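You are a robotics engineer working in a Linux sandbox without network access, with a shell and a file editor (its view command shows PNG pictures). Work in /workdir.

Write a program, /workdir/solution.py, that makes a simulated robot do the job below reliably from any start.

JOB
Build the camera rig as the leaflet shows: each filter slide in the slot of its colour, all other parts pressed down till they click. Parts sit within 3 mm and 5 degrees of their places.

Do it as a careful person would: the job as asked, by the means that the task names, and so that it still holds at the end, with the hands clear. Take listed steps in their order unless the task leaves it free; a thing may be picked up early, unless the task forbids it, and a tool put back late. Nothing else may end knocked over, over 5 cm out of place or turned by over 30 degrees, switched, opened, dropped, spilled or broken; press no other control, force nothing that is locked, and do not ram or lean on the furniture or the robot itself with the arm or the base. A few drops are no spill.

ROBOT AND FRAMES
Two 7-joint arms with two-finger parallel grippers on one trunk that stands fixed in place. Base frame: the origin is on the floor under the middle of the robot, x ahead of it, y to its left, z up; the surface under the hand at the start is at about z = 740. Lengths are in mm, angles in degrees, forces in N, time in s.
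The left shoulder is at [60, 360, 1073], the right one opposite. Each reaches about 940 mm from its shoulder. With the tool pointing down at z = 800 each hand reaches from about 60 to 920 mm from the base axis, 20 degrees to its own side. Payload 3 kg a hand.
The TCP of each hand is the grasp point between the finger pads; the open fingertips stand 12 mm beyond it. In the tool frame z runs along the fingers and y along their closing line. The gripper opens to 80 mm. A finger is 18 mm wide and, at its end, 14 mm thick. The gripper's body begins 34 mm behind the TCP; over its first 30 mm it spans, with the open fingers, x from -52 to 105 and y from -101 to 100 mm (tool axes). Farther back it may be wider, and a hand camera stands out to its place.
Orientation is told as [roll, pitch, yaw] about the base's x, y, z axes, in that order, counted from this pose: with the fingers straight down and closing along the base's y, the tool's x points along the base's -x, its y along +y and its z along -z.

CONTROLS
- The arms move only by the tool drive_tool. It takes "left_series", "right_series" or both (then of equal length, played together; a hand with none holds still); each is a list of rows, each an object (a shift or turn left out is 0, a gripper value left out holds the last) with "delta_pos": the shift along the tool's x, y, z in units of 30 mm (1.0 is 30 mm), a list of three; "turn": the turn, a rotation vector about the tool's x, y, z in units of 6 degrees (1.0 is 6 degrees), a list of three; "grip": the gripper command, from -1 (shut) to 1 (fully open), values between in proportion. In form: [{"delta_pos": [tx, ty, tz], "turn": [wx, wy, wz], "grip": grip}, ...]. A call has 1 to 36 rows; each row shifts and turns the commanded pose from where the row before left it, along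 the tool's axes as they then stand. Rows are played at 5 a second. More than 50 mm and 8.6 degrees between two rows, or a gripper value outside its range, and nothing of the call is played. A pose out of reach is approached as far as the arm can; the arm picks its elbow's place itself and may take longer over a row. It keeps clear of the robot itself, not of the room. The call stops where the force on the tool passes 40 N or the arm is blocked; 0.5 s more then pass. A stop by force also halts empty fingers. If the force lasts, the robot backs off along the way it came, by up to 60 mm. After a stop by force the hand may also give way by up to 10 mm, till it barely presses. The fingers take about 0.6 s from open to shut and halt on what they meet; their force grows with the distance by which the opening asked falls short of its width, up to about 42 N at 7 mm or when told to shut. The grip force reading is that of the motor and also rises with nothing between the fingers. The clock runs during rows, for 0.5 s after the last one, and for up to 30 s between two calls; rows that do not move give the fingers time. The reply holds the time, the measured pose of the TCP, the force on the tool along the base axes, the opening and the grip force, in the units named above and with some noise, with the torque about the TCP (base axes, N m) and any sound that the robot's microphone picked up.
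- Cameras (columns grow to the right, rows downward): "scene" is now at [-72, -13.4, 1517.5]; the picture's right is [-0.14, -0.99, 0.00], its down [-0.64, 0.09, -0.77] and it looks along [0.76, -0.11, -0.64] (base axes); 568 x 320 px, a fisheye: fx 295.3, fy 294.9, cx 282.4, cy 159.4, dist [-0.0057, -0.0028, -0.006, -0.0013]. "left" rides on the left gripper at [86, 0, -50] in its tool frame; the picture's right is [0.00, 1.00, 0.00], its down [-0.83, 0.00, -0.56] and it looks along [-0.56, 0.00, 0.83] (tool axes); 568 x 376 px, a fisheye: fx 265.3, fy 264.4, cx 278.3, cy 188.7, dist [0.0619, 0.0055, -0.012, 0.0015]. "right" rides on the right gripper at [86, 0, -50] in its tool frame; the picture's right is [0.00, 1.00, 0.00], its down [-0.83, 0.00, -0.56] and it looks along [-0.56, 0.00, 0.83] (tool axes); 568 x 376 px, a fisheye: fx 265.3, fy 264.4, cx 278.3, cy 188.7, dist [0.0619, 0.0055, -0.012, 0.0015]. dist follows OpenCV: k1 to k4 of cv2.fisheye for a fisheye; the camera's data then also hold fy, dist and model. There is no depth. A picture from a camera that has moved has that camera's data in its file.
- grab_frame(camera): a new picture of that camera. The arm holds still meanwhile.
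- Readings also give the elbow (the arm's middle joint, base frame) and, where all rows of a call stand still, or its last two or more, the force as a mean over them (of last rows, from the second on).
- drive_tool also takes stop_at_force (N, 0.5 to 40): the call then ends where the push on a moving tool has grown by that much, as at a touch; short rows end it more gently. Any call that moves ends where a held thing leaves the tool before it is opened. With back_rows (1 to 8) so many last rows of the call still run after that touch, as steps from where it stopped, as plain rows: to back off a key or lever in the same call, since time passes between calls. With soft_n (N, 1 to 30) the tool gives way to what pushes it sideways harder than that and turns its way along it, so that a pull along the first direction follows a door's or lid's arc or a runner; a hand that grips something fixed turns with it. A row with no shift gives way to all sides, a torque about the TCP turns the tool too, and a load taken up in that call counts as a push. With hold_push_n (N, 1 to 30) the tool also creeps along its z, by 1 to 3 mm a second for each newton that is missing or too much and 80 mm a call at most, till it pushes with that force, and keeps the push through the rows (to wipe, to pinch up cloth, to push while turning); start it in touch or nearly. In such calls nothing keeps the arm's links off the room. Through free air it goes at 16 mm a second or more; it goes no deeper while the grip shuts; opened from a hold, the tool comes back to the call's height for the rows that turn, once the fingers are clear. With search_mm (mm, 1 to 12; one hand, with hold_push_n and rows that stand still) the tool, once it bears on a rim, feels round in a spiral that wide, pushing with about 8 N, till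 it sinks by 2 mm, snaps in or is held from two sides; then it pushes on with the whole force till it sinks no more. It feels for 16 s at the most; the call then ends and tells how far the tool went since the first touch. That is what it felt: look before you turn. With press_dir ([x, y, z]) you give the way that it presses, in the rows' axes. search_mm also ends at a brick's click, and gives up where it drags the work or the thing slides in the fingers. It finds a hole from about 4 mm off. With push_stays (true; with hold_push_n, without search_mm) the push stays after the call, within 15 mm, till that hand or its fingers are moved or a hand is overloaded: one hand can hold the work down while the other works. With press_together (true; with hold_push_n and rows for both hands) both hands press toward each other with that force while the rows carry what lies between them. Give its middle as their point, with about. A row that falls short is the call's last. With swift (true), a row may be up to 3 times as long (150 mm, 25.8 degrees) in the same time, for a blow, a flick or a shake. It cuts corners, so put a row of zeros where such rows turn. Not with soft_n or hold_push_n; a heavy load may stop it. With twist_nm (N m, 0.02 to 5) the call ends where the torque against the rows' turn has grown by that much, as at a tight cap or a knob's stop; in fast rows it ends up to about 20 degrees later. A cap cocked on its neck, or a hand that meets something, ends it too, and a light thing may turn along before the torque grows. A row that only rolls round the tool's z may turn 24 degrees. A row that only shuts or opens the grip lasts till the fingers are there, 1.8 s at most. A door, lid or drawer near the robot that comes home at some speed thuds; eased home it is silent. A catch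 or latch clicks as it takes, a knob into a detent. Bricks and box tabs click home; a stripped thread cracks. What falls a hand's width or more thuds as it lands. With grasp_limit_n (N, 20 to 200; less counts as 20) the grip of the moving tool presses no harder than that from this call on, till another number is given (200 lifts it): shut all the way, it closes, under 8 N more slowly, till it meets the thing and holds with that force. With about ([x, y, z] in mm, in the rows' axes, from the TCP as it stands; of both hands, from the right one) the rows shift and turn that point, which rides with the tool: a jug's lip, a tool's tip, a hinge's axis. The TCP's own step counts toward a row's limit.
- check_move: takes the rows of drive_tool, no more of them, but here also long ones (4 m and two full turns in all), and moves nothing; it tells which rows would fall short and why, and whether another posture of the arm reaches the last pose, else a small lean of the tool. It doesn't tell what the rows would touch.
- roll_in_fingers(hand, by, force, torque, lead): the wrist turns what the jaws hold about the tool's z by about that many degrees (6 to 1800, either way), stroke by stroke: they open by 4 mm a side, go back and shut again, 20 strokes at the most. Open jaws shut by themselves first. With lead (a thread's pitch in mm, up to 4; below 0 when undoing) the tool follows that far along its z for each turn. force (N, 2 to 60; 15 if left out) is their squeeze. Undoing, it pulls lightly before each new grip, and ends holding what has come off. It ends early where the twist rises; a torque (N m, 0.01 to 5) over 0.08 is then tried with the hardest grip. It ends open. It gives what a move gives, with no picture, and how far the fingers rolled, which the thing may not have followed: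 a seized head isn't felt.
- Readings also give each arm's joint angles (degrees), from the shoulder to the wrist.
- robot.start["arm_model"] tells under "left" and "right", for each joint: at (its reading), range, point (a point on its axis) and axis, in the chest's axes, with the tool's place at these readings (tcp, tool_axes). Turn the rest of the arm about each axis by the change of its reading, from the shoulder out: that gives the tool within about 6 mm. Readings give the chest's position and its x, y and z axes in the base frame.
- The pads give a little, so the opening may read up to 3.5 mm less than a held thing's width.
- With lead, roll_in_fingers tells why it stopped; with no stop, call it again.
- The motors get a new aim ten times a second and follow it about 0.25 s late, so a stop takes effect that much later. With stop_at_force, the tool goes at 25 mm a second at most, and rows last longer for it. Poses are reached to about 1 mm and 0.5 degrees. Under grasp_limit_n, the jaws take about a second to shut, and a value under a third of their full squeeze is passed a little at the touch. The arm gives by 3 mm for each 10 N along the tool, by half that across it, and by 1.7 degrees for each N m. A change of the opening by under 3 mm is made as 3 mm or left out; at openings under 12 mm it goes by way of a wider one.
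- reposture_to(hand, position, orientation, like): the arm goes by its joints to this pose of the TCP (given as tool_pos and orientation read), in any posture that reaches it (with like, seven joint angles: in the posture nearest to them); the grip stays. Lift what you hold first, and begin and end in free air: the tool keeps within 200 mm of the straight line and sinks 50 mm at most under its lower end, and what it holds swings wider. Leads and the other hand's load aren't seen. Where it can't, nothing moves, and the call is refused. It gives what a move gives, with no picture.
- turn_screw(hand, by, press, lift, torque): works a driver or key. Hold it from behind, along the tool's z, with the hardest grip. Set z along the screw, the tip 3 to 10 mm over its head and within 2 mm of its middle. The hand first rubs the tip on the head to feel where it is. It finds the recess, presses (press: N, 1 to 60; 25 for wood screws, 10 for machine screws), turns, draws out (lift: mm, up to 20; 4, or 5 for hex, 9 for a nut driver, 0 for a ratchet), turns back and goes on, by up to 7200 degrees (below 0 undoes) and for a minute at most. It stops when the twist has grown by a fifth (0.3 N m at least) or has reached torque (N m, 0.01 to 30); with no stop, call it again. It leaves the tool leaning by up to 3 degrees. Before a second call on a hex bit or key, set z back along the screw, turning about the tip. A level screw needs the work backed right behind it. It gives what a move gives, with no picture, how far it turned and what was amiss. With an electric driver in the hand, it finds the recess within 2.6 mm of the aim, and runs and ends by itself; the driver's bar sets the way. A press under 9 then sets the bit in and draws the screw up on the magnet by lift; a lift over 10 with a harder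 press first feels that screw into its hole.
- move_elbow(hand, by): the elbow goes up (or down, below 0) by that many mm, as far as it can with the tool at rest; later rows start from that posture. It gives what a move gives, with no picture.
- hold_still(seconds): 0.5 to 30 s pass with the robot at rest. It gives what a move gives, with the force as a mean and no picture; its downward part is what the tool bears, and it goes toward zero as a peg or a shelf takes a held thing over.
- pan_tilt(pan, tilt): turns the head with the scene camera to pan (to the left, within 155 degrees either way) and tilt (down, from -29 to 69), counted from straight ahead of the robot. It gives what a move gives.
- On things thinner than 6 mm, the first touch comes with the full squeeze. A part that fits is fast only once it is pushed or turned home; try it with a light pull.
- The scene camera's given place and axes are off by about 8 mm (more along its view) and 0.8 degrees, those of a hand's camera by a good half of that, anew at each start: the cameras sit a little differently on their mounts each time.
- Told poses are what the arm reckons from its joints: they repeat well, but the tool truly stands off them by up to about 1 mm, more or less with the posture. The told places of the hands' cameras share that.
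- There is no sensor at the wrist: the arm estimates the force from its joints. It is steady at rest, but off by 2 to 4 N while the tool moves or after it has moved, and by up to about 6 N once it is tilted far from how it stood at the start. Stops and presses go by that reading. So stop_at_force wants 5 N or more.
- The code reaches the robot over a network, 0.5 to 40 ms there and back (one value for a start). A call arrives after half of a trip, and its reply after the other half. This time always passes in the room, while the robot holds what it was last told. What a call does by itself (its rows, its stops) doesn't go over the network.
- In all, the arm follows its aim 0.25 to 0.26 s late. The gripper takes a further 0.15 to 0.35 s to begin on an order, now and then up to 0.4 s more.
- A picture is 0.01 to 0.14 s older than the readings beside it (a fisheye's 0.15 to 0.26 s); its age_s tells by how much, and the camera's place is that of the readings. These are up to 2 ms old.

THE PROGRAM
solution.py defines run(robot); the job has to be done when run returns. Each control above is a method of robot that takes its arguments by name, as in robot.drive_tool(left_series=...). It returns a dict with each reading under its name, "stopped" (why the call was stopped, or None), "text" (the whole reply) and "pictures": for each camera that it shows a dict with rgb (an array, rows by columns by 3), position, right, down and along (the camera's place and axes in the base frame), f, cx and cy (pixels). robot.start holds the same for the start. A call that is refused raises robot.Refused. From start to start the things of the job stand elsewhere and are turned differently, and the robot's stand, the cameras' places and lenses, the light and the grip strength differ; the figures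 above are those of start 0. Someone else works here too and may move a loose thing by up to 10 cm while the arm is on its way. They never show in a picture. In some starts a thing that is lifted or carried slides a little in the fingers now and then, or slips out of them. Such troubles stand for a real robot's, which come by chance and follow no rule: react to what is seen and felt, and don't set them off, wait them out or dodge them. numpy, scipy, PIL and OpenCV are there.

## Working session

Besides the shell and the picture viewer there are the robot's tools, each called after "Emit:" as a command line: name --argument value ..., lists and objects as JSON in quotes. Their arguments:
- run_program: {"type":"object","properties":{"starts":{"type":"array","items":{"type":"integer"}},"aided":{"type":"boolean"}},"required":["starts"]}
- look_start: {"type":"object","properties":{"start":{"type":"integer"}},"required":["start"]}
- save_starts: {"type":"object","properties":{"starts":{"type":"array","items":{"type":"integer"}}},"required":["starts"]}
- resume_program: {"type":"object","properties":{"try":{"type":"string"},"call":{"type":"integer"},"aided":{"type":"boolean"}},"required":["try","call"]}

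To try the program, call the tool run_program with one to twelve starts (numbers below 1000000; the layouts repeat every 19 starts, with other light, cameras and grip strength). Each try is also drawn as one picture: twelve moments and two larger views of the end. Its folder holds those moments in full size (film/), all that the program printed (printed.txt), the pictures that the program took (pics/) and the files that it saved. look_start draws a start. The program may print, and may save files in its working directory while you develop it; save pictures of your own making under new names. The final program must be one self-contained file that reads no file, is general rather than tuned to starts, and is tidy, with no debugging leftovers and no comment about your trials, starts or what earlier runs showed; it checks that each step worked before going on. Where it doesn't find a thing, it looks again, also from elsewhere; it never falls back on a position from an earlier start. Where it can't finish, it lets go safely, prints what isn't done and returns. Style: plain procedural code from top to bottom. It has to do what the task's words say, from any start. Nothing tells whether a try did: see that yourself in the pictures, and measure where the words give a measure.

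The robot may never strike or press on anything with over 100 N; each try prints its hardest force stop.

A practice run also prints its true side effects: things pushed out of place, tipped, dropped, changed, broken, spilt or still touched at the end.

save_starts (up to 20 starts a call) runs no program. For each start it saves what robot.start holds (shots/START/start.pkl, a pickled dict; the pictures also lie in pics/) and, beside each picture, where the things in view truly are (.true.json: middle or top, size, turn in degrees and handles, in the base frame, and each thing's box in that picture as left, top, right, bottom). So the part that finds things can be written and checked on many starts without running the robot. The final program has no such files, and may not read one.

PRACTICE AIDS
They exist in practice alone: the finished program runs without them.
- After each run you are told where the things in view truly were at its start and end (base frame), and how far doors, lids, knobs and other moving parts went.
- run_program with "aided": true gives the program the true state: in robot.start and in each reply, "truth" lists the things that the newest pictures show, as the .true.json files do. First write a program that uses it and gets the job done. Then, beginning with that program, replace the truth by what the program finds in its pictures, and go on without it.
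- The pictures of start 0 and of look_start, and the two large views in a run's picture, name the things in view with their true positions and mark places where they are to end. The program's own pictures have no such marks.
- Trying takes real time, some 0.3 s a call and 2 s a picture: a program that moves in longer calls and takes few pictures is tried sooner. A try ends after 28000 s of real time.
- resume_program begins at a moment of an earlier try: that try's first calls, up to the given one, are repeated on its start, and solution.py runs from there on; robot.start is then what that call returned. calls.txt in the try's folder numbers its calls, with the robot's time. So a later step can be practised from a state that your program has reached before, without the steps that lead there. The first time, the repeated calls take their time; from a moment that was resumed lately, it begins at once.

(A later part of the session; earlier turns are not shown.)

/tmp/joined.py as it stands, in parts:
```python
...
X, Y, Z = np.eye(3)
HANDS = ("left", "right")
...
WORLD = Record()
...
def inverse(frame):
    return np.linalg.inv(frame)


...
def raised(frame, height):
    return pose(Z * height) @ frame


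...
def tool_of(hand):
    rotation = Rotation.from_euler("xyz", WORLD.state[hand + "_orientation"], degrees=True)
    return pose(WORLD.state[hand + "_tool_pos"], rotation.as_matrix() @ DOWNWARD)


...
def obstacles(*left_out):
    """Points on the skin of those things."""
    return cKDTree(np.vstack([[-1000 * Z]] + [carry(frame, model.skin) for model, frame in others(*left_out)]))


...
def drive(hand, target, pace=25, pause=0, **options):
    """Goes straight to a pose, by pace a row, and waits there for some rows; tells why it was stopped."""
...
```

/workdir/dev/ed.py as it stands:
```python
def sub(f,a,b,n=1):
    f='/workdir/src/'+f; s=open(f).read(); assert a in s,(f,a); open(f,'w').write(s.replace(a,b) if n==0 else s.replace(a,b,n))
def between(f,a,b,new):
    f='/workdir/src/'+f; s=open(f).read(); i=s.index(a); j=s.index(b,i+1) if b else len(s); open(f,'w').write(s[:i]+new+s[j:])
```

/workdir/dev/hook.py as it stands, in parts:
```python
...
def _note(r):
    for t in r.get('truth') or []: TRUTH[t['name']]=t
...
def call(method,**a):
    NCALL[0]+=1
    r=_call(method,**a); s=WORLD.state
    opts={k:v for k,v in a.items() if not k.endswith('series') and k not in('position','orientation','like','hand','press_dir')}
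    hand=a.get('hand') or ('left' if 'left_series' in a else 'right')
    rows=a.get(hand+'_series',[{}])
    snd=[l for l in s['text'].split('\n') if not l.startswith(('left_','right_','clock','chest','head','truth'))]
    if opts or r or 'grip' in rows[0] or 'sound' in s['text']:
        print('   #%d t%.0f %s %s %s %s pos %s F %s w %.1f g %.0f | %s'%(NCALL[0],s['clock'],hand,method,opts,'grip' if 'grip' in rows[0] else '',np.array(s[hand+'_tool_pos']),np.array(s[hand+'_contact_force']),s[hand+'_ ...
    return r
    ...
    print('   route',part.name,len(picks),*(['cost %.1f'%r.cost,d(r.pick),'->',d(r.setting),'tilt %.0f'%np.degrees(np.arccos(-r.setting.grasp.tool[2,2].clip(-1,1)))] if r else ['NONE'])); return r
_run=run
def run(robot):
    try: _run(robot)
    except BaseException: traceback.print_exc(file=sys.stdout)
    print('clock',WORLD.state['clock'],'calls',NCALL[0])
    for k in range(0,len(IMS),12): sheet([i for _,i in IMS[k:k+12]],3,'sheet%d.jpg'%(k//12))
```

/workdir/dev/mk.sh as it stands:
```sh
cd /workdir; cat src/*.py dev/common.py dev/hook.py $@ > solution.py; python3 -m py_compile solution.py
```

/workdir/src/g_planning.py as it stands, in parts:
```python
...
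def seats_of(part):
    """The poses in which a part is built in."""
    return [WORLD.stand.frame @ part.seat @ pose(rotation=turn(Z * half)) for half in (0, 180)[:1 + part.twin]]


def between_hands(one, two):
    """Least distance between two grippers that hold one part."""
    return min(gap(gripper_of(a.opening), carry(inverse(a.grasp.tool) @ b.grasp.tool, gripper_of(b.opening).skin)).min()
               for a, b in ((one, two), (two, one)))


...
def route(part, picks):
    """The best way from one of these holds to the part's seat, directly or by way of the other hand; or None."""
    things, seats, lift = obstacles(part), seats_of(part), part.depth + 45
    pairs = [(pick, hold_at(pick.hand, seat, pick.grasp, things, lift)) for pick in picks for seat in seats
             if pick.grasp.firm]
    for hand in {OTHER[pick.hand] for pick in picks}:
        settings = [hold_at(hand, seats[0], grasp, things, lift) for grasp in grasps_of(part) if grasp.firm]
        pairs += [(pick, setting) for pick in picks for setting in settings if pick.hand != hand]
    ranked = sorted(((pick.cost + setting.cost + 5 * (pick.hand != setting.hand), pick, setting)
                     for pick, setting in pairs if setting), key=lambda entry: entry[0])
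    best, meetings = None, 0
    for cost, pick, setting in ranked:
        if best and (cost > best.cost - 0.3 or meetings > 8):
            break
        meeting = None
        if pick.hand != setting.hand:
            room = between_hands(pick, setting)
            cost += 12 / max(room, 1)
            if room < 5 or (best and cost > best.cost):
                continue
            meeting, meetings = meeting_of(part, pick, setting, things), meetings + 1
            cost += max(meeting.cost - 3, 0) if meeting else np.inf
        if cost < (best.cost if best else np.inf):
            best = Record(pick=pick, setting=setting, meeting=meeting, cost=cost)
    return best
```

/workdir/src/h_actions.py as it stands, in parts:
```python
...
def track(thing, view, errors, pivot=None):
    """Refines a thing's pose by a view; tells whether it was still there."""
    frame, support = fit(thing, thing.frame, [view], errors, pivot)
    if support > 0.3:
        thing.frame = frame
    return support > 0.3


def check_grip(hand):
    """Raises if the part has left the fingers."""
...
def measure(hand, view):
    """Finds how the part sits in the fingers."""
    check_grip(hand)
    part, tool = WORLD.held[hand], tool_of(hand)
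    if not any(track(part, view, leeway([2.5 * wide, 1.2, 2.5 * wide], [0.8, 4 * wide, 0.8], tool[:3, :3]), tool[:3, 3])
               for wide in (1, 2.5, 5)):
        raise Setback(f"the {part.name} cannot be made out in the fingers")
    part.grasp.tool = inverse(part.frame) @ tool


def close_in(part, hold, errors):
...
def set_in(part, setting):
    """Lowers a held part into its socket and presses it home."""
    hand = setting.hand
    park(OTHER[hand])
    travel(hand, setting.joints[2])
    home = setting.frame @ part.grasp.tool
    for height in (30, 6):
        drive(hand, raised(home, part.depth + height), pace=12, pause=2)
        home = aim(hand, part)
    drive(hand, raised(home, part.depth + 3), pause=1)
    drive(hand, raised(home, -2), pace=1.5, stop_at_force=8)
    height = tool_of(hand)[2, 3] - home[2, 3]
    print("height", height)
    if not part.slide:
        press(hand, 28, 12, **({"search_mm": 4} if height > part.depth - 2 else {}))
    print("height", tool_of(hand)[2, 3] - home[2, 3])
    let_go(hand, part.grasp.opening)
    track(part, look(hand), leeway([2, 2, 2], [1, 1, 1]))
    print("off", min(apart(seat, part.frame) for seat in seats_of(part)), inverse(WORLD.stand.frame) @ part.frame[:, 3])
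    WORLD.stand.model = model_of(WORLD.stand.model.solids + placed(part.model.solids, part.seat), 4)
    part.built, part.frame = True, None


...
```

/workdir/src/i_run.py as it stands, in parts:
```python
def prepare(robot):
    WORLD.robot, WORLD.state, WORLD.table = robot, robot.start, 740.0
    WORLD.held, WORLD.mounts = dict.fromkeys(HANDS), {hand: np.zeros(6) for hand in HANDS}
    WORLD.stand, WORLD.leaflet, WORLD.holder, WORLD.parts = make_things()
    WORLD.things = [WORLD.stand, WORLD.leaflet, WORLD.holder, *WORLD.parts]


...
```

```bash
cd /workdir && sed 's/[a-z]* joints allow a turn about the tool.s z of: \[[^]]*\]//' runs/010_start1/printed.txt | cut -c1-420 | head -95
```

```text
   #26 find stand True 24 places [581.1 -53.8 763.6] err [ 5.1 -2.8 -0.4] tilt 0
   #26 find leaflet True 22 places [ 804.4 -108.1  794.6] err [-79.6 -35.1 -78.4] tilt 0
   #50 find blue slide True 22 places [ 617.4 -378.   792.4] err [-0.6  0.  -1.6] tilt 0
   #50 find orange slide True 20 places [ 603.2 -424.   792.9] err [ 0.2 -1.  -1.1] tilt 0
   #50 find camera True 18 places [590.9 221.1 767.7] err [-0.1  1.1 -0.3] tilt 90
   #50 find matte box True 12 places [ 591.9 -238.   766.8] err [-0.1 -0.  -0.2] tilt 90
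   #50 find monitor True 8 places [ 741.8 -415.   750.2] err [-0.2 -1.  -0.8] tilt 94
   #50 find handle True 6 places [704.1 102.7 755.5] err [ 0.1 -0.3 -0.5] tilt 90
   #50 find battery True 4 places [816.9 343.6 757.7] err [-0.1  0.6 -0.3] tilt 90
   #58 find camera True 1 places [591.1 220.4 768.4] err [0.1 0.4 0.4] tilt 90
   route camera 19 cost 10.5 left [66.  0. 39.] o74 c2.5 -> right [-15.   0.  58.] o78 c1.7 tilt 0
   #59 t112 left drive_tool {} grip pos [565.8 206.8 928.5] F [ 0.1  0.3 -0.2] w 74.1 g 0 | 
   #63 track left camera 0.59 d [0.4 0.1 0.1] [-0.   0.1  0.1] err [0.5 0.4 0.5] tilt 90
   #65 track left camera 0.46 d [ 0.1 -0.2  0.2] [-0.   0.1  0.1] err [0.6 0.2 0.8] tilt 90
   #66 t121 left drive_tool {'stop_at_force': 10}  pos [556.2 240.1 769.7] F [-0.5 -0.2  1.2] w 74.1 g 0 | 
   #67 t122 left drive_tool {} grip pos [555.3 239.8 769.4] F [-1.4  0.1  1. ] w 51.7 g 31 | 
   #70 track left camera 0.47 d [-0.1 -0.2 -0.2] [-0.2 -0.5 -0.5] err [ 0.5 -0.2  0.9] tilt 90
   route camera 1 cost 7.9 left [66.  1. 39.] o74 c0.0 -> right [-15.   0.  58.] o78 c1.7 tilt 0
   #76 track left camera 0.48 d [-0.7  0.7  0.8] [ 0.   0.7 -0.9] err [-1.4  0.3  1.6] tilt 45
   #77 t139 right drive_tool {} grip pos [ 430.2 -467.8 1120.3] F [-1.  -1.4 -0.8] w 79.9 g 0 | 
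   #80 track right camera 0.56 d [ 1.7 -1.3 -0.4] [ 0.1 -1.2  1.5] err [-0.2 -0.9  0.7] tilt 45
   #82 track right camera 0.60 d [ 1.8 -1.3 -0.7] [-0.1 -1.1  1.5] err [-0.  -0.6  0.3] tilt 45
   #83 t146 right drive_tool {'stop_at_force': 10}  pos [489.2  88.7 883.1] F [-0.4 -1.7 -2.7] w 79.9 g 0 | 
   #84 t148 right drive_tool {} grip pos [489.3  88.8 883.2] F [-1.3 -5.1 -0.4] w 56.0 g 31 | 
   #85 t149 left drive_tool {} grip pos [552.4 137.7 905.1] F [0.1 0.6 0.7] w 73.6 g 0 | 
   #90 track right camera 0.50 d [ 2.5 -1.5 -0.7] [-0.2 -1.2  1.1] err [ 0.1 -0.7  0.7] tilt 45
   route camera 1 cost 1.7 right [-15.  -0.  59.] o78 c0.0 -> right [-15.  -0.  59.] o78 c1.7 tilt 0
   #95 track right camera 0.46 d [ 0.3 -0.  -0.6] [-0.5 -0.7 -0.4] err [-0.3  0.3  1.3] tilt 1
   #95 track right stand 0.64 d [ 0.1 -0.2  0.3] [-0.   0.  -0.1] err [-0.1  0.3  1. ] tilt 0
   #97 track right camera 0.39 d [ 0.   0.1 -0.2] [-0.2 -0.  -0.1] err [-0.7  0.   0.5] tilt 1
   #97 track right stand 0.62 d [-0.3 -0.   0.1] [-0.  0. -0.] err [-0.4  0.3  1.1] tilt 0
   #99 t168 right drive_tool {'stop_at_force': 8}  pos [599.6 -58.5 844.8] F [-1.4  1.  -6.1] w 56.0 g 31 |  stopped in row 7 (right hand): the force on the tool changed by as much as was asked; the commanded pose now lies on the row's line, as far along as the tool got
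height 3.4532801977049985
   #100 t171 right drive_tool {'hold_push_n': 28}  pos [599.6 -58.  841.9] F [-13.3  -3.8  20.7] w 56.0 g 31 |  heard: snap
height 0.5532801977050212
   #101 t174 right drive_tool {} grip pos [599.6 -58.1 841.9] F [-1.3  1.6 -1. ] w 78.0 g 0 | 
   #104 track right camera 0.53 d [ 2.2 -1.3  2. ] [-0.2 -0.9  0.7] err [ 1.4 -0.7  2.6] tilt 0
off (np.float64(3.894114636256933), np.float64(0.6701975654418443)) [-12.4  -0.1  45.    1. ]
   #113 find battery True 1 places [817.2 343.2 758. ] err [0.2 0.2 0. ] tilt 90
   route battery 13 cost 9.2 left [ 0.  0. 14.] o63 c2.3 -> right [ 5.  0. 56.] o74 c1.2 tilt 0
   #114 t193 left drive_tool {} grip pos [796.5 324.1 917.8] F [ 0.2  0.3 -0.1] w 62.6 g 0 | 
   #118 track left battery 0.80 d [ 0.7  0.8 -0.5] [-0.1  0.1 -0.1] err [ 0.8  1.1 -0.5] tilt 90
   #120 track left battery 0.82 d [ 0.2 -0.   0.4] [-0.1  0.1 -0. ] err [ 1.1  1.  -0.1] tilt 90
   #121 t200 left drive_tool {'stop_at_force': 10}  pos [800.9 332.8 757.6] F [-0.6  0.8  0.1] w 62.6 g 0 | 
   #122 t201 left drive_tool {} grip pos [800.8 332.8 757.2] F [-1.5  0.8  0.1] w 51.9 g 31 | 
   #125 track left battery 0.72 d [-0.1  0.2  0.9] [-0.4  0.7 -0. ] err [0.9 0.4 0.6] tilt 90
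   route battery 1 cost 6.9 left [ 2. -0. 14.] o63 c0.0 -> right [ 5.  0. 56.] o74 c1.2 tilt 0
   #131 track left battery 0.69 d [0.1 0.6 0.2] [-1.4  0.2 -0.2] err [-0.4  0.1  1.6] tilt 43
   #132 t215 right drive_tool {} grip pos [ 430.  -467.9 1120.1] F [-1.9 -1.3  0.4] w 74.1 g 0 | 
   #135 track right battery 0.63 d [-0.2 -0.2 -1. ] [0.2 0.1 0. ] err [-0.7 -1.1  0.6] tilt 43
   #137 track right battery 0.39 d [-0.1 -0.2 -0.8] [-0.  0. -0.] err [-0.5 -0.9  0.9] tilt 43
   #138 t223 right drive_tool {'stop_at_force': 10}  pos [555.9 183.1 921.5] F [-0.2 -2.   0.7] w 74.1 g 0 | 
   #139 t225 right drive_tool {} grip pos [556.1 183.  921.4] F [-0.6 -2.6  1.2] w 51.9 g 31 | 
   #140 t226 left drive_tool {} grip pos [562.6 213.1 893.4] F [-0.7 -0.3 -0.6] w 62.9 g 0 | 
   #145 track right battery 0.49 d [-0.7  0.4 -0.8] [0.8 0.1 0.3] err [-1.2 -0.6  1.2] tilt 43
   route battery 1 cost 1.1 right [ 5.  0. 57.] o74 c0.0 -> right [ 5.  0. 57.] o74 c1.1 tilt 1
   #150 track right battery 0.42 d [ 0.3  0.1 -0.1] [0.5 0.7 0.1] err [ 0.  -0.4  0.7] tilt 0
   #150 track right stand 0.50 d [-0.   0.6 -0. ] [ 0.  0. -0.] err [-0.4  0.8  1. ] tilt 0
   #152 track right battery 0.46 d [ 0.8 -0.5  0.6] [-1.4 -3.2 -0.2] err [ 0.7 -0.4  1.4] tilt 1
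   #152 track right stand 0.49 d [-0.2  0.  -0. ] [ 0.  0. -0.] err [-0.6  0.9  1. ] tilt 0
   #154 t244 right drive_tool {'stop_at_force': 8}  pos [677.9 -83.1 844.8] F [-2.  -0.7 -3.2] w 51.9 g 31 |  stopped in row 7 (right hand): the force on the tool changed by as much as was asked; the commanded pose now lies on the row's line, as far along as the tool got
height 13.502510166802267
   #155 t247 right drive_tool {'hold_push_n': 28, 'search_mm': 4}  pos [678.9 -83.8 832.8] F [-1.1 -2.1  0.4] w 51.9 g 31 |  the right tool went since the first touch: [0.1, 0.0, -9.9] heard: snap stopped in row 12 (right hand): it sank and bears again, or is held from two sides; the commanded pose is now the measured one
height 1.5025101668022671
   #156 t248 right drive_tool {} grip pos [679.6 -84.  832.7] F [ 0.3 -0.5 -0.1] w 73.9 g 0 | 
   #159 track right battery 0.64 d [ 0.4 -0.1 -0. ] [0.2 0.4 0. ] err [ 0.6 -1.   0.6] tilt 2
off (np.float64(2.839248182194943), np.float64(0.2738325390800074)) [-104.4    0.3   36.5    1. ]
   #168 find matte box True 1 places [ 591.6 -237.5  767.2] err [-0.4  0.5  0.2] tilt 90
   route matte box 51 cost 11.8 right [ 35. -56.  35.] o24 c4.0 -> left [ 9. 14. 88.] o77 c2.5 tilt 0
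   #169 t271 right drive_tool {} grip pos [ 576.9 -261.7  927. ] F [-1.1 -1.8 -1.5] w 24.5 g 0 | 
   #173 track right matte box 0.49 d [-0.3  0.1  0.4] [0.1 0.  0.2] err [-0.6  0.6  0.6] tilt 90
   #175 track right matte box 0.45 d [-0.5  0.   0.3] [-0.   0.1 -0. ] err [-1.1  0.7  0.9] tilt 90
   #176 t281 right drive_tool {'stop_at_force': 10}  pos [ 534.8 -230.8  794.6] F [-1.6 -2.  -0.9] w 24.5 g 0 | 
   #177 t282 right drive_tool {} grip pos [ 534.9 -230.8  794.5] F [-1.8 -2.1 -1.1] w 2.2 g 31 | 
   #180 track right matte box 0.48 d [ 0.   0.2 -0.7] [-0.   0.4 -0.2] err [-0.7  0.8  0.8] tilt 90
   route matte box 1 cost 7.8 right [ 36. -56.  35.] o24 c0.0 -> left [ 9. 14. 88.] o77 c2.5 tilt 0
   #185 track right matte box 0.39 d [-0.  -0.1  0.1] [ 0.1  0.1 -0. ] err [-0.6  0.3  0.7] tilt 49
   #186 t294 left drive_tool {} grip pos [ 430.1  467.8 1120.3] F [ 0.   0.4 -1.4] w 76.9 g 0 | 
   #189 track left matte box 0.40 d [ 0.7 -1.  -0.7] [-0.4 -0.3  0.2] err [ 0.  -0.6  0.1] tilt 49
   #191 track left matte box 0.42 d [ 0.6 -0.1 -0.4] [-0.2 -0.2  0.2] err [0.1 0.2 0.4] tilt 49
   #192 t301 left drive_tool {'stop_at_force': 10}  pos [570.  236.5 896.2] F [-1.8  1.5  0.2] w 76.9 g 0 | 
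   #193 t302 left drive_tool {} grip pos [569.9 236.5 896.1] F [-2.   1.4  0.2] w 54.7 g 31 | 
   #194 t304 right drive_tool {} grip pos [516.7 161.4 891.8] F [-2.6 -2.4 -2. ] w 24.1 g 0 | 
   #199 track left matte box 0.41 d [ 0.6  0.4 -0.3] [-0.3  0.1  0.1] err [-0.   0.3  0.8] tilt 49
   route matte box 1 cost 2.8 left [ 9. 15. 87.] o77 c0.0 -> left [ 9. 15. 87.] o77 c2.8 tilt 0
   #203 t318 left drive_tool {}  pos [451.8 -25.  907.1] F [ 1.9 -0.3 -3.3] w 37.9 g 6 |  stops so far: 1, the hardest at 42 N stopped in row 3 (left hand): the force on the tool passed its limit at 42 N (the readings are from after the stop); the commanded pose is now the measured one
Traceback (most recent call last):
  File "solution.py", line 1409, in run
    try: _run(robot)
         ~~~~^^^^^^^
  File "solution.py", line 1335, in run
    build_in(part)
    ~~~~~~~~^^^^^^
  File "solution.py", line 1321, in build_in
    set_in(part, plan.setting)
```

View /workdir/runs/010_start1/film.png

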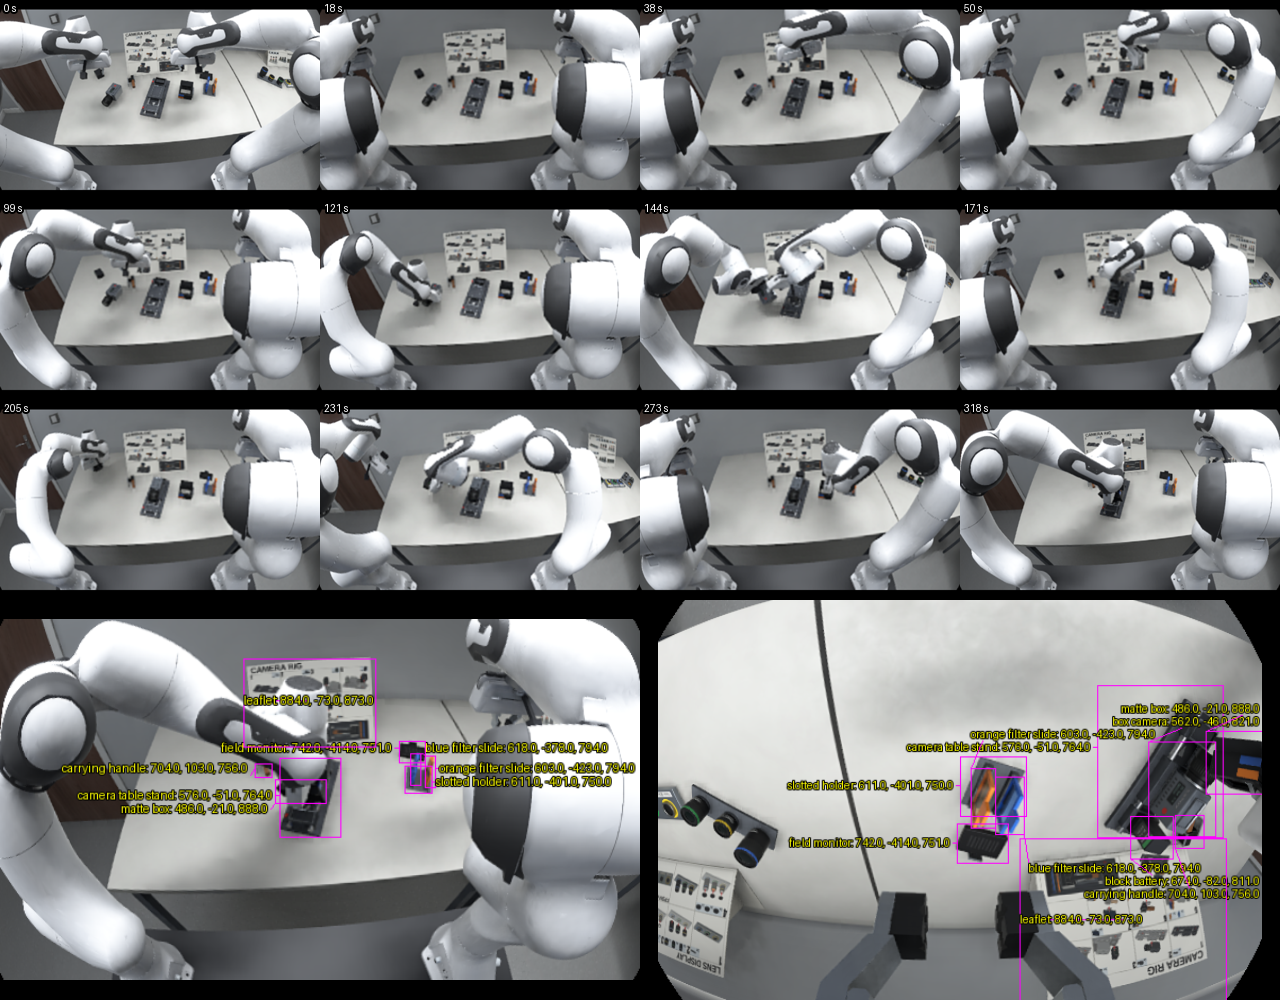

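View /workdir/runs/010_start1/sheet0.jpg

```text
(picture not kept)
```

```bash
cd /workdir && python3 - <<'E'
exec(open('dev/ed.py').read())
sub('g_planning.py','''    things, seats, lift = obstacles(part), seats_of(part), part.depth + 45
''','''    things, seats, lift = obstacles(part), seats_of(part), lift_of(part)
''')
sub('g_planning.py','''def between_hands(''','''def lift_of(part):
    """How high over its seat a part is clear of the whole rig."""
    return WORLD.stand.model.corners[:, 2].max() - part.seat[2, 3] + 30


def between_hands(''')
sub('h_actions.py','''    if support > 0.3:
        thing.frame = frame
''','''    if support > 0.3:
        thing.frame = frame
        for hand in HANDS:
            if WORLD.held[hand] is thing:
                thing.grasp.tool = inverse(frame) @ tool_of(hand)
''')
sub('h_actions.py','''    part.grasp.tool = inverse(part.frame) @ tool

''','''
''')
sub('h_actions.py','''    for height in (30, 6):
        drive(hand, raised(home, part.depth + height), pace=12, pause=2)''','''    for height in (lift_of(part), part.depth + 10):
        drive(hand, raised(home, height), pace=8, pause=2)''')
s=open('dev/hook.py').read()
s=s.replace("""if not l.startswith(('left_','right_','clock','chest','head','truth'))]""","""if not l.startswith(('left_','right_','clock','chest','head','truth')) and 'joints allow' not in l]""")
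s=s.replace("""' '.join(snd)[:400]""","""' '.join(snd).split('; the commanded')[0][:260]""")
s=s.replace("""_run=run
def run(robot):
    try: _run(robot)""","""_run=run
import builtins
_LOG=open('log.txt','w')
def print(*a,**k):
    builtins.print(*a,file=_LOG,flush=True)
    if not str(a[0]).startswith('   '): builtins.print(*a)
def run(robot):
    try: _run(robot)""").replace("traceback.print_exc(file=sys.stdout)","print(traceback.format_exc()[-900:])")
open('dev/hook.py','w').write(s)
E
sh dev/mk.sh
```

```text
(no output)
```

Emit:
run_program --starts '[1]' --aided true

```text
start 1: the program ran to its end; ended at 200 s after 120 calls; force stops 0; side effects: none; picture: runs/011_start1/film.png
truly, at the start (base frame, mm): camera table stand middle [576.0, -51.0, 764.0], turned 162.0 degrees; orange filter slide middle [603.0, -423.0, 794.0], turned -108.0 degrees; blue filter slide middle [618.0, -378.0, 794.0], turned -108.0 degrees; box camera middle [591.0, 220.0, 768.0], turned 153.0 degrees; block battery middle [817.0, 343.0, 758.0], turned 33.0 degrees; matte box middle [592.0, -238.0, 767.0], turned -107.0 degrees; carrying handle middle [704.0, 103.0, 756.0], turned 9.0 degrees; field monitor middle [742.0, -414.0, 751.0], turned -109.0 degrees; slotted holder middle [611.0, -401.0, 750.0], turned -108.0 degrees
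truly, at the end (base frame, mm): camera table stand middle [576.0, -51.0, 764.0], turned 162.0 degrees; orange filter slide middle [603.0, -423.0, 794.0], turned -108.0 degrees; blue filter slide middle [618.0, -378.0, 794.0], turned -108.0 degrees; box camera middle [562.0, -46.0, 822.0], turned 161.0 degrees; block battery middle [864.0, 265.0, 758.0], turned 47.0 degrees; matte box middle [592.0, -238.0, 767.0], turned -107.0 degrees; carrying handle middle [704.0, 103.0, 756.0], turned 9.0 degrees; field monitor middle [742.0, -414.0, 751.0], turned -109.0 degrees; leaflet middle [884.0, -73.0, 873.0], turned -85.0 degrees; slotted holder middle [611.0, -401.0, 750.0], turned -108.0 degrees
height 5.680542072801131
height 5.780542072801154
off (np.float64(2.8829289810311454), np.float64(1.0760703046217401)) [-10.5  -0.5  44.8   1. ]
Traceback (most recent call last):
  File "solution.py", line 1421, in run
    try: _run(robot)
         ~~~~^^^^^^^
  File "solution.py", line 1342, in run
    build_in(part)
    ~~~~~~~~^^^^^^
  File "solution.py", line 1320, in build_in
    pick_up(part, plan.pick)
    ~~~~~~~^^^^^^^^^^^^^^^^^
  File "solution.py", line 1258, in pick_up
    close_in(part, hold, leeway([3, 3, 1], [0.4, 0.4, 2]))
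    ~~~~~~~~^^^^^^^^^^^^^^^^^^^^^^^^^^^^^^^^^^^^^^^^^^^^^^
  File "solution.py", line 1234, in close_in
    raise Setback(f"the {part.name} is not where it was")
<run_path>.Setback: the battery is not where it was

clock 200.5 calls 120
```

```bash
cd /workdir && sed -n '10,60p' runs/011_start1/log.txt | cut -c1-330
```

```text
   #58 find camera True 1 places [591.3 220.5 768.7] err [0.3 0.5 0.7] tilt 90
   route camera 19 cost 10.5 left [66.  0. 39.] o74 c2.5 -> right [-15.   0.  58.] o78 c2.0 tilt 15
   #59 t114 left drive_tool {} grip pos [566.  206.9 929. ] F [-0.1  0.4  0.2] w 74.1 g 0 | 
   #63 track left camera 0.58 d [ 0.3 -0.3  0.2] [ 0.   0.2 -0. ] err [0.6 0.3 1. ] tilt 90
   #65 track left camera 0.46 d [-0.1  0.   0.3] [-0.   0.   0.1] err [0.5 0.3 1.2] tilt 90
   #66 t122 left drive_tool {'stop_at_force': 10}  pos [556.5 239.7 768.9] F [-0.4  0.1  0.9] w 74.1 g 0 | 
   #67 t124 left drive_tool {} grip pos [556.1 239.7 768.9] F [0.9 0.3 0.6] w 51.7 g 31 | 
   #70 track left camera 0.45 d [ 1.1 -0.6  1.5] [-1.1 -2.5 -0.5] err [ 0.4 -0.7  2.6] tilt 90
   route camera 1 cost 8.2 left [67.  0. 39.] o74 c0.0 -> right [-15.   0.  58.] o78 c2.0 tilt 15
   #76 track left camera 0.44 d [0.  0.8 1.3] [-0.3  1.9 -1.3] err [-0.5  1.6  3.6] tilt 58
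   #77 t138 right drive_tool {} grip pos [ 430.  -468.  1120.2] F [-1.2 -1.3 -1.7] w 79.9 g 0 | 
   #80 track right camera 0.47 d [ 0.6 -3.9 -3.2] [-0.  -3.1  2.2] err [-0.  -2.4  0.9] tilt 58
   #82 track right camera 0.57 d [ 0.5  0.9 -0.2] [ 0.7 -0.7  0.6] err [ 0.6 -1.1  0.6] tilt 58
   #83 t146 right drive_tool {'stop_at_force': 10}  pos [564.8 136.  921.1] F [ 0.1 -1.8 -1.5] w 79.9 g 0 | 
   #84 t147 right drive_tool {} grip pos [564.4 135.8 920.5] F [ 0.1 -2.4 -1.8] w 56.0 g 31 | 
   #85 t149 left drive_tool {} grip pos [641.  162.5 906.9] F [ 0.7  0.5 -0.1] w 73.6 g 0 | 
   #90 track right camera 0.48 d [-0.  -0.3  0.2] [-0.4 -0.2 -0.1] err [ 0.5 -1.4  0.7] tilt 58
   route camera 1 cost 1.9 right [-15.  -0.  58.] o78 c0.0 -> right [-15.  -0.  58.] o78 c1.9 tilt 15
   #94 track right camera 0.39 d [ 0.1 -0.   0.9] [-0.5 -1.9  0. ] err [-0.3  0.   2.8] tilt 0
   #94 track right stand 0.58 d [ 0.4 -0.2  0.4] [-0.   0.  -0.1] err [0.1 0.3 1.6] tilt 0
   #96 track right camera 0.54 d [ 0.1 -0.2  1.9] [ 0.3  1.4 -0. ] err [-0.3 -0.5  4. ] tilt 1
   #96 track right stand 0.49 d [ 0.2 -0.3 -0.3] [ 0.  -0.  -0.1] err [0.2 0.  1.3] tilt 0
   #98 t168 right drive_tool {'stop_at_force': 8}  pos [599.8 -58.1 843.5] F [ 0.4 -1.7 -4.1] w 56.0 g 31 | stopped in row 7 (right hand): the force on the tool changed by as much as was asked
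height 5.680542072801131
   #99 t174 right drive_tool {'hold_push_n': 28, 'search_mm': 4}  pos [600.1 -58.2 843.6] F [-5.3 -1.8 -1.1] w 56.0 g 31 | the right tool went since the first touch: [0.1, -0.1, 0.2] stopped in row 12 (right hand): it sank and bears again, or is held from two sides
height 5.780542072801154
   #100 t176 right drive_tool {} grip pos [599.9 -58.3 843.6] F [-3.8 -1.5  0.7] w 78.0 g 0 | 
   #103 track right camera 0.49 d [-0.  -0.1 -3.6] [-0.1 -1.2  0.4] err [-0.   0.2  1.4] tilt 0
off (np.float64(2.8829289810311454), np.float64(1.0760703046217401)) [-10.5  -0.5  44.8   1. ]
   #112 find battery True 1 places [816.9 343.4 758.2] err [-0.1  0.4  0.2] tilt 90
   route battery 13 cost 9.2 left [ 0.  0. 14.] o63 c2.4 -> right [ 5.  0. 56.] o74 c1.2 tilt 0
   #113 t195 left drive_tool {} grip pos [797.1 324.7 919.9] F [-0.5  0.7 -0.1] w 62.7 g 0 | 
   #117 track left battery 0.79 d [ 0.9  0.7 -0.4] [-0.1  0.1 -0.2] err [ 0.7  1.1 -0.2] tilt 90
   #119 track left battery 0.00 d [0. 0. 0.] [-0.  0.  0.] err [-46.3  79.1  -0.2] tilt 90
Traceback (most recent call last):
  File "solution.py", line 1421, in run
    try: _run(robot)
         ~~~~^^^^^^^
  File "solution.py", line 1342, in run
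    build_in(part)
    ~~~~~~~~^^^^^^
  File "solution.py", line 1320, in build_in
    pick_up(part, plan.pick)
    ~~~~~~~^^^^^^^^^^^^^^^^^
  File "solution.py", line 1258, in pick_up
    close_in(part, hold, leeway([3, 3, 1], [0.4, 0.4, 2]))
    ~~~~~~~~^^^^^^^^^^^^^^^^^^^^^^^^^^^^^^^^^^^^^^^^^^^^^^
  File "solution.py", line 1234, in close_in
    raise Setback(f"the {part.name} is not where it was")
<run_path>.Setback: the battery is not where it was
```

```bash
cd /workdir && sed -n '96,101p' runs/011_start1/calls.txt; cat > dev/exp3.py <<'E'


def run(robot):
    prepare(robot); h='right'
    for i in range(14):
        t=tool_of(h)
        r=robot.drive_tool(right_series=[{'delta_pos':(-Z@t[:3,:3]*1.0/30).tolist()},{},{},{}]); WORLD.state=r
        print(i,r['right_tool_pos'],r['right_orientation'],r.get('right_mean force'),r['right_torque'],r['stopped'],[l for l in r['text'].split('\n') if 'heard' in l])
        if r['stopped']: break
    _note(robot.grab_frame(camera=h)); print(TRUTH['box camera'])
E
sh dev/mk.sh dev/exp3.py
```

```text
96 164.8 s grab_frame
97 165.9 s drive_tool
98 167.7 s drive_tool
99 174.0 s drive_tool
100 175.9 s drive_tool
101 177.3 s drive_tool
```

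Emit:
resume_program --try "runs/011_start1" --call 98 --aided true

```text
start 1: the program ran to its end; ended at 187 s after 15 calls; force stops 0; side effects: rig camera is still touched; picture: runs/012_start1/film.png
truly, at the start (base frame, mm): camera table stand middle [576.0, -51.0, 764.0], turned 162.0 degrees; orange filter slide middle [603.0, -423.0, 794.0], turned -108.0 degrees; blue filter slide middle [618.0, -378.0, 794.0], turned -108.0 degrees; box camera middle [591.0, 220.0, 768.0], turned 153.0 degrees; block battery middle [817.0, 343.0, 758.0], turned 33.0 degrees; matte box middle [592.0, -238.0, 767.0], turned -107.0 degrees; carrying handle middle [704.0, 103.0, 756.0], turned 9.0 degrees; field monitor middle [742.0, -414.0, 751.0], turned -109.0 degrees; slotted holder middle [611.0, -401.0, 750.0], turned -108.0 degrees
truly, at the end (base frame, mm): camera table stand middle [576.0, -51.0, 764.0], turned 162.0 degrees; orange filter slide middle [603.0, -423.0, 794.0], turned -108.0 degrees; blue filter slide middle [618.0, -378.0, 794.0], turned -108.0 degrees; box camera middle [562.0, -46.0, 821.0], turned 162.0 degrees; block battery middle [817.0, 343.0, 758.0], turned 33.0 degrees; matte box middle [592.0, -238.0, 767.0], turned -107.0 degrees; carrying handle middle [704.0, 103.0, 756.0], turned 9.0 degrees; field monitor middle [742.0, -414.0, 751.0], turned -109.0 degrees; leaflet middle [884.0, -73.0, 873.0], turned -85.0 degrees; slotted holder middle [611.0, -401.0, 750.0], turned -108.0 degrees
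0 [599.9, -58.1, 843.5] [0.2, -15.2, 161.9] [-1.51, -0.19, -3.8] [-0.19, -0.36, 0.02] None []
1 [599.9, -58.1, 843.5] [0.1, -15.3, 161.9] [-1.91, -0.36, -0.93] [-0.19, -0.34, 0.03] None []
2 [599.9, -58.1, 843.5] [0.1, -15.3, 161.9] [-2.48, -0.42, 2.04] [-0.18, -0.33, 0.04] None []
3 [599.9, -58.0, 843.4] [0.1, -15.3, 161.9] [-3.32, -0.82, 4.27] [-0.2, -0.3, 0.04] None []
4 [600.0, -57.9, 843.4] [0.2, -15.3, 161.9] [-5.06, -1.68, 8.36] [-0.21, -0.25, 0.04] None []
5 [600.0, -57.9, 843.4] [0.2, -15.3, 161.9] [-5.87, -2.05, 10.36] [-0.21, -0.21, 0.03] None []
6 [600.0, -57.9, 843.3] [0.2, -15.3, 161.9] [-6.86, -2.57, 12.61] [-0.22, -0.2, 0.02] None []
7 [600.1, -57.9, 843.3] [0.2, -15.4, 161.9] [-7.76, -3.08, 14.79] [-0.22, -0.17, 0.03] None []
8 [600.2, -57.8, 843.1] [0.2, -15.4, 161.9] [-8.51, -3.4, 16.75] [-0.24, -0.1, 0.02] None []
9 [599.4, -58.1, 842.3] [0.1, -15.4, 161.9] [-10.9, -5.25, 19.0] [0.18, -0.1, 0.24] None ['heard: snap']
10 [599.4, -58.1, 842.2] [0.1, -15.4, 162.0] [-12.82, -6.09, 21.37] [-0.23, -0.41, -0.31] None []
11 [599.4, -58.1, 842.2] [0.1, -15.4, 162.0] [-13.72, -6.53, 23.56] [-0.44, 0.1, 0.06] None []
12 [599.4, -58.1, 842.1] [0.1, -15.4, 162.0] [-14.62, -6.99, 25.6] [0.29, -0.52, -0.07] None []
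13 [599.5, -58.1, 842.0] [0.1, -15.4, 161.9] [-15.64, -7.47, 27.94] [-0.35, 0.14, 0.06] None []
{'name': 'box camera', 'centre': [562.0, -46.0, 821.0], 'size': [150.0, 56.0, 77.0], 'yaw': 162.0, 'tilt': 0, 'foot_top_z': [782.0, 859.0]}
```

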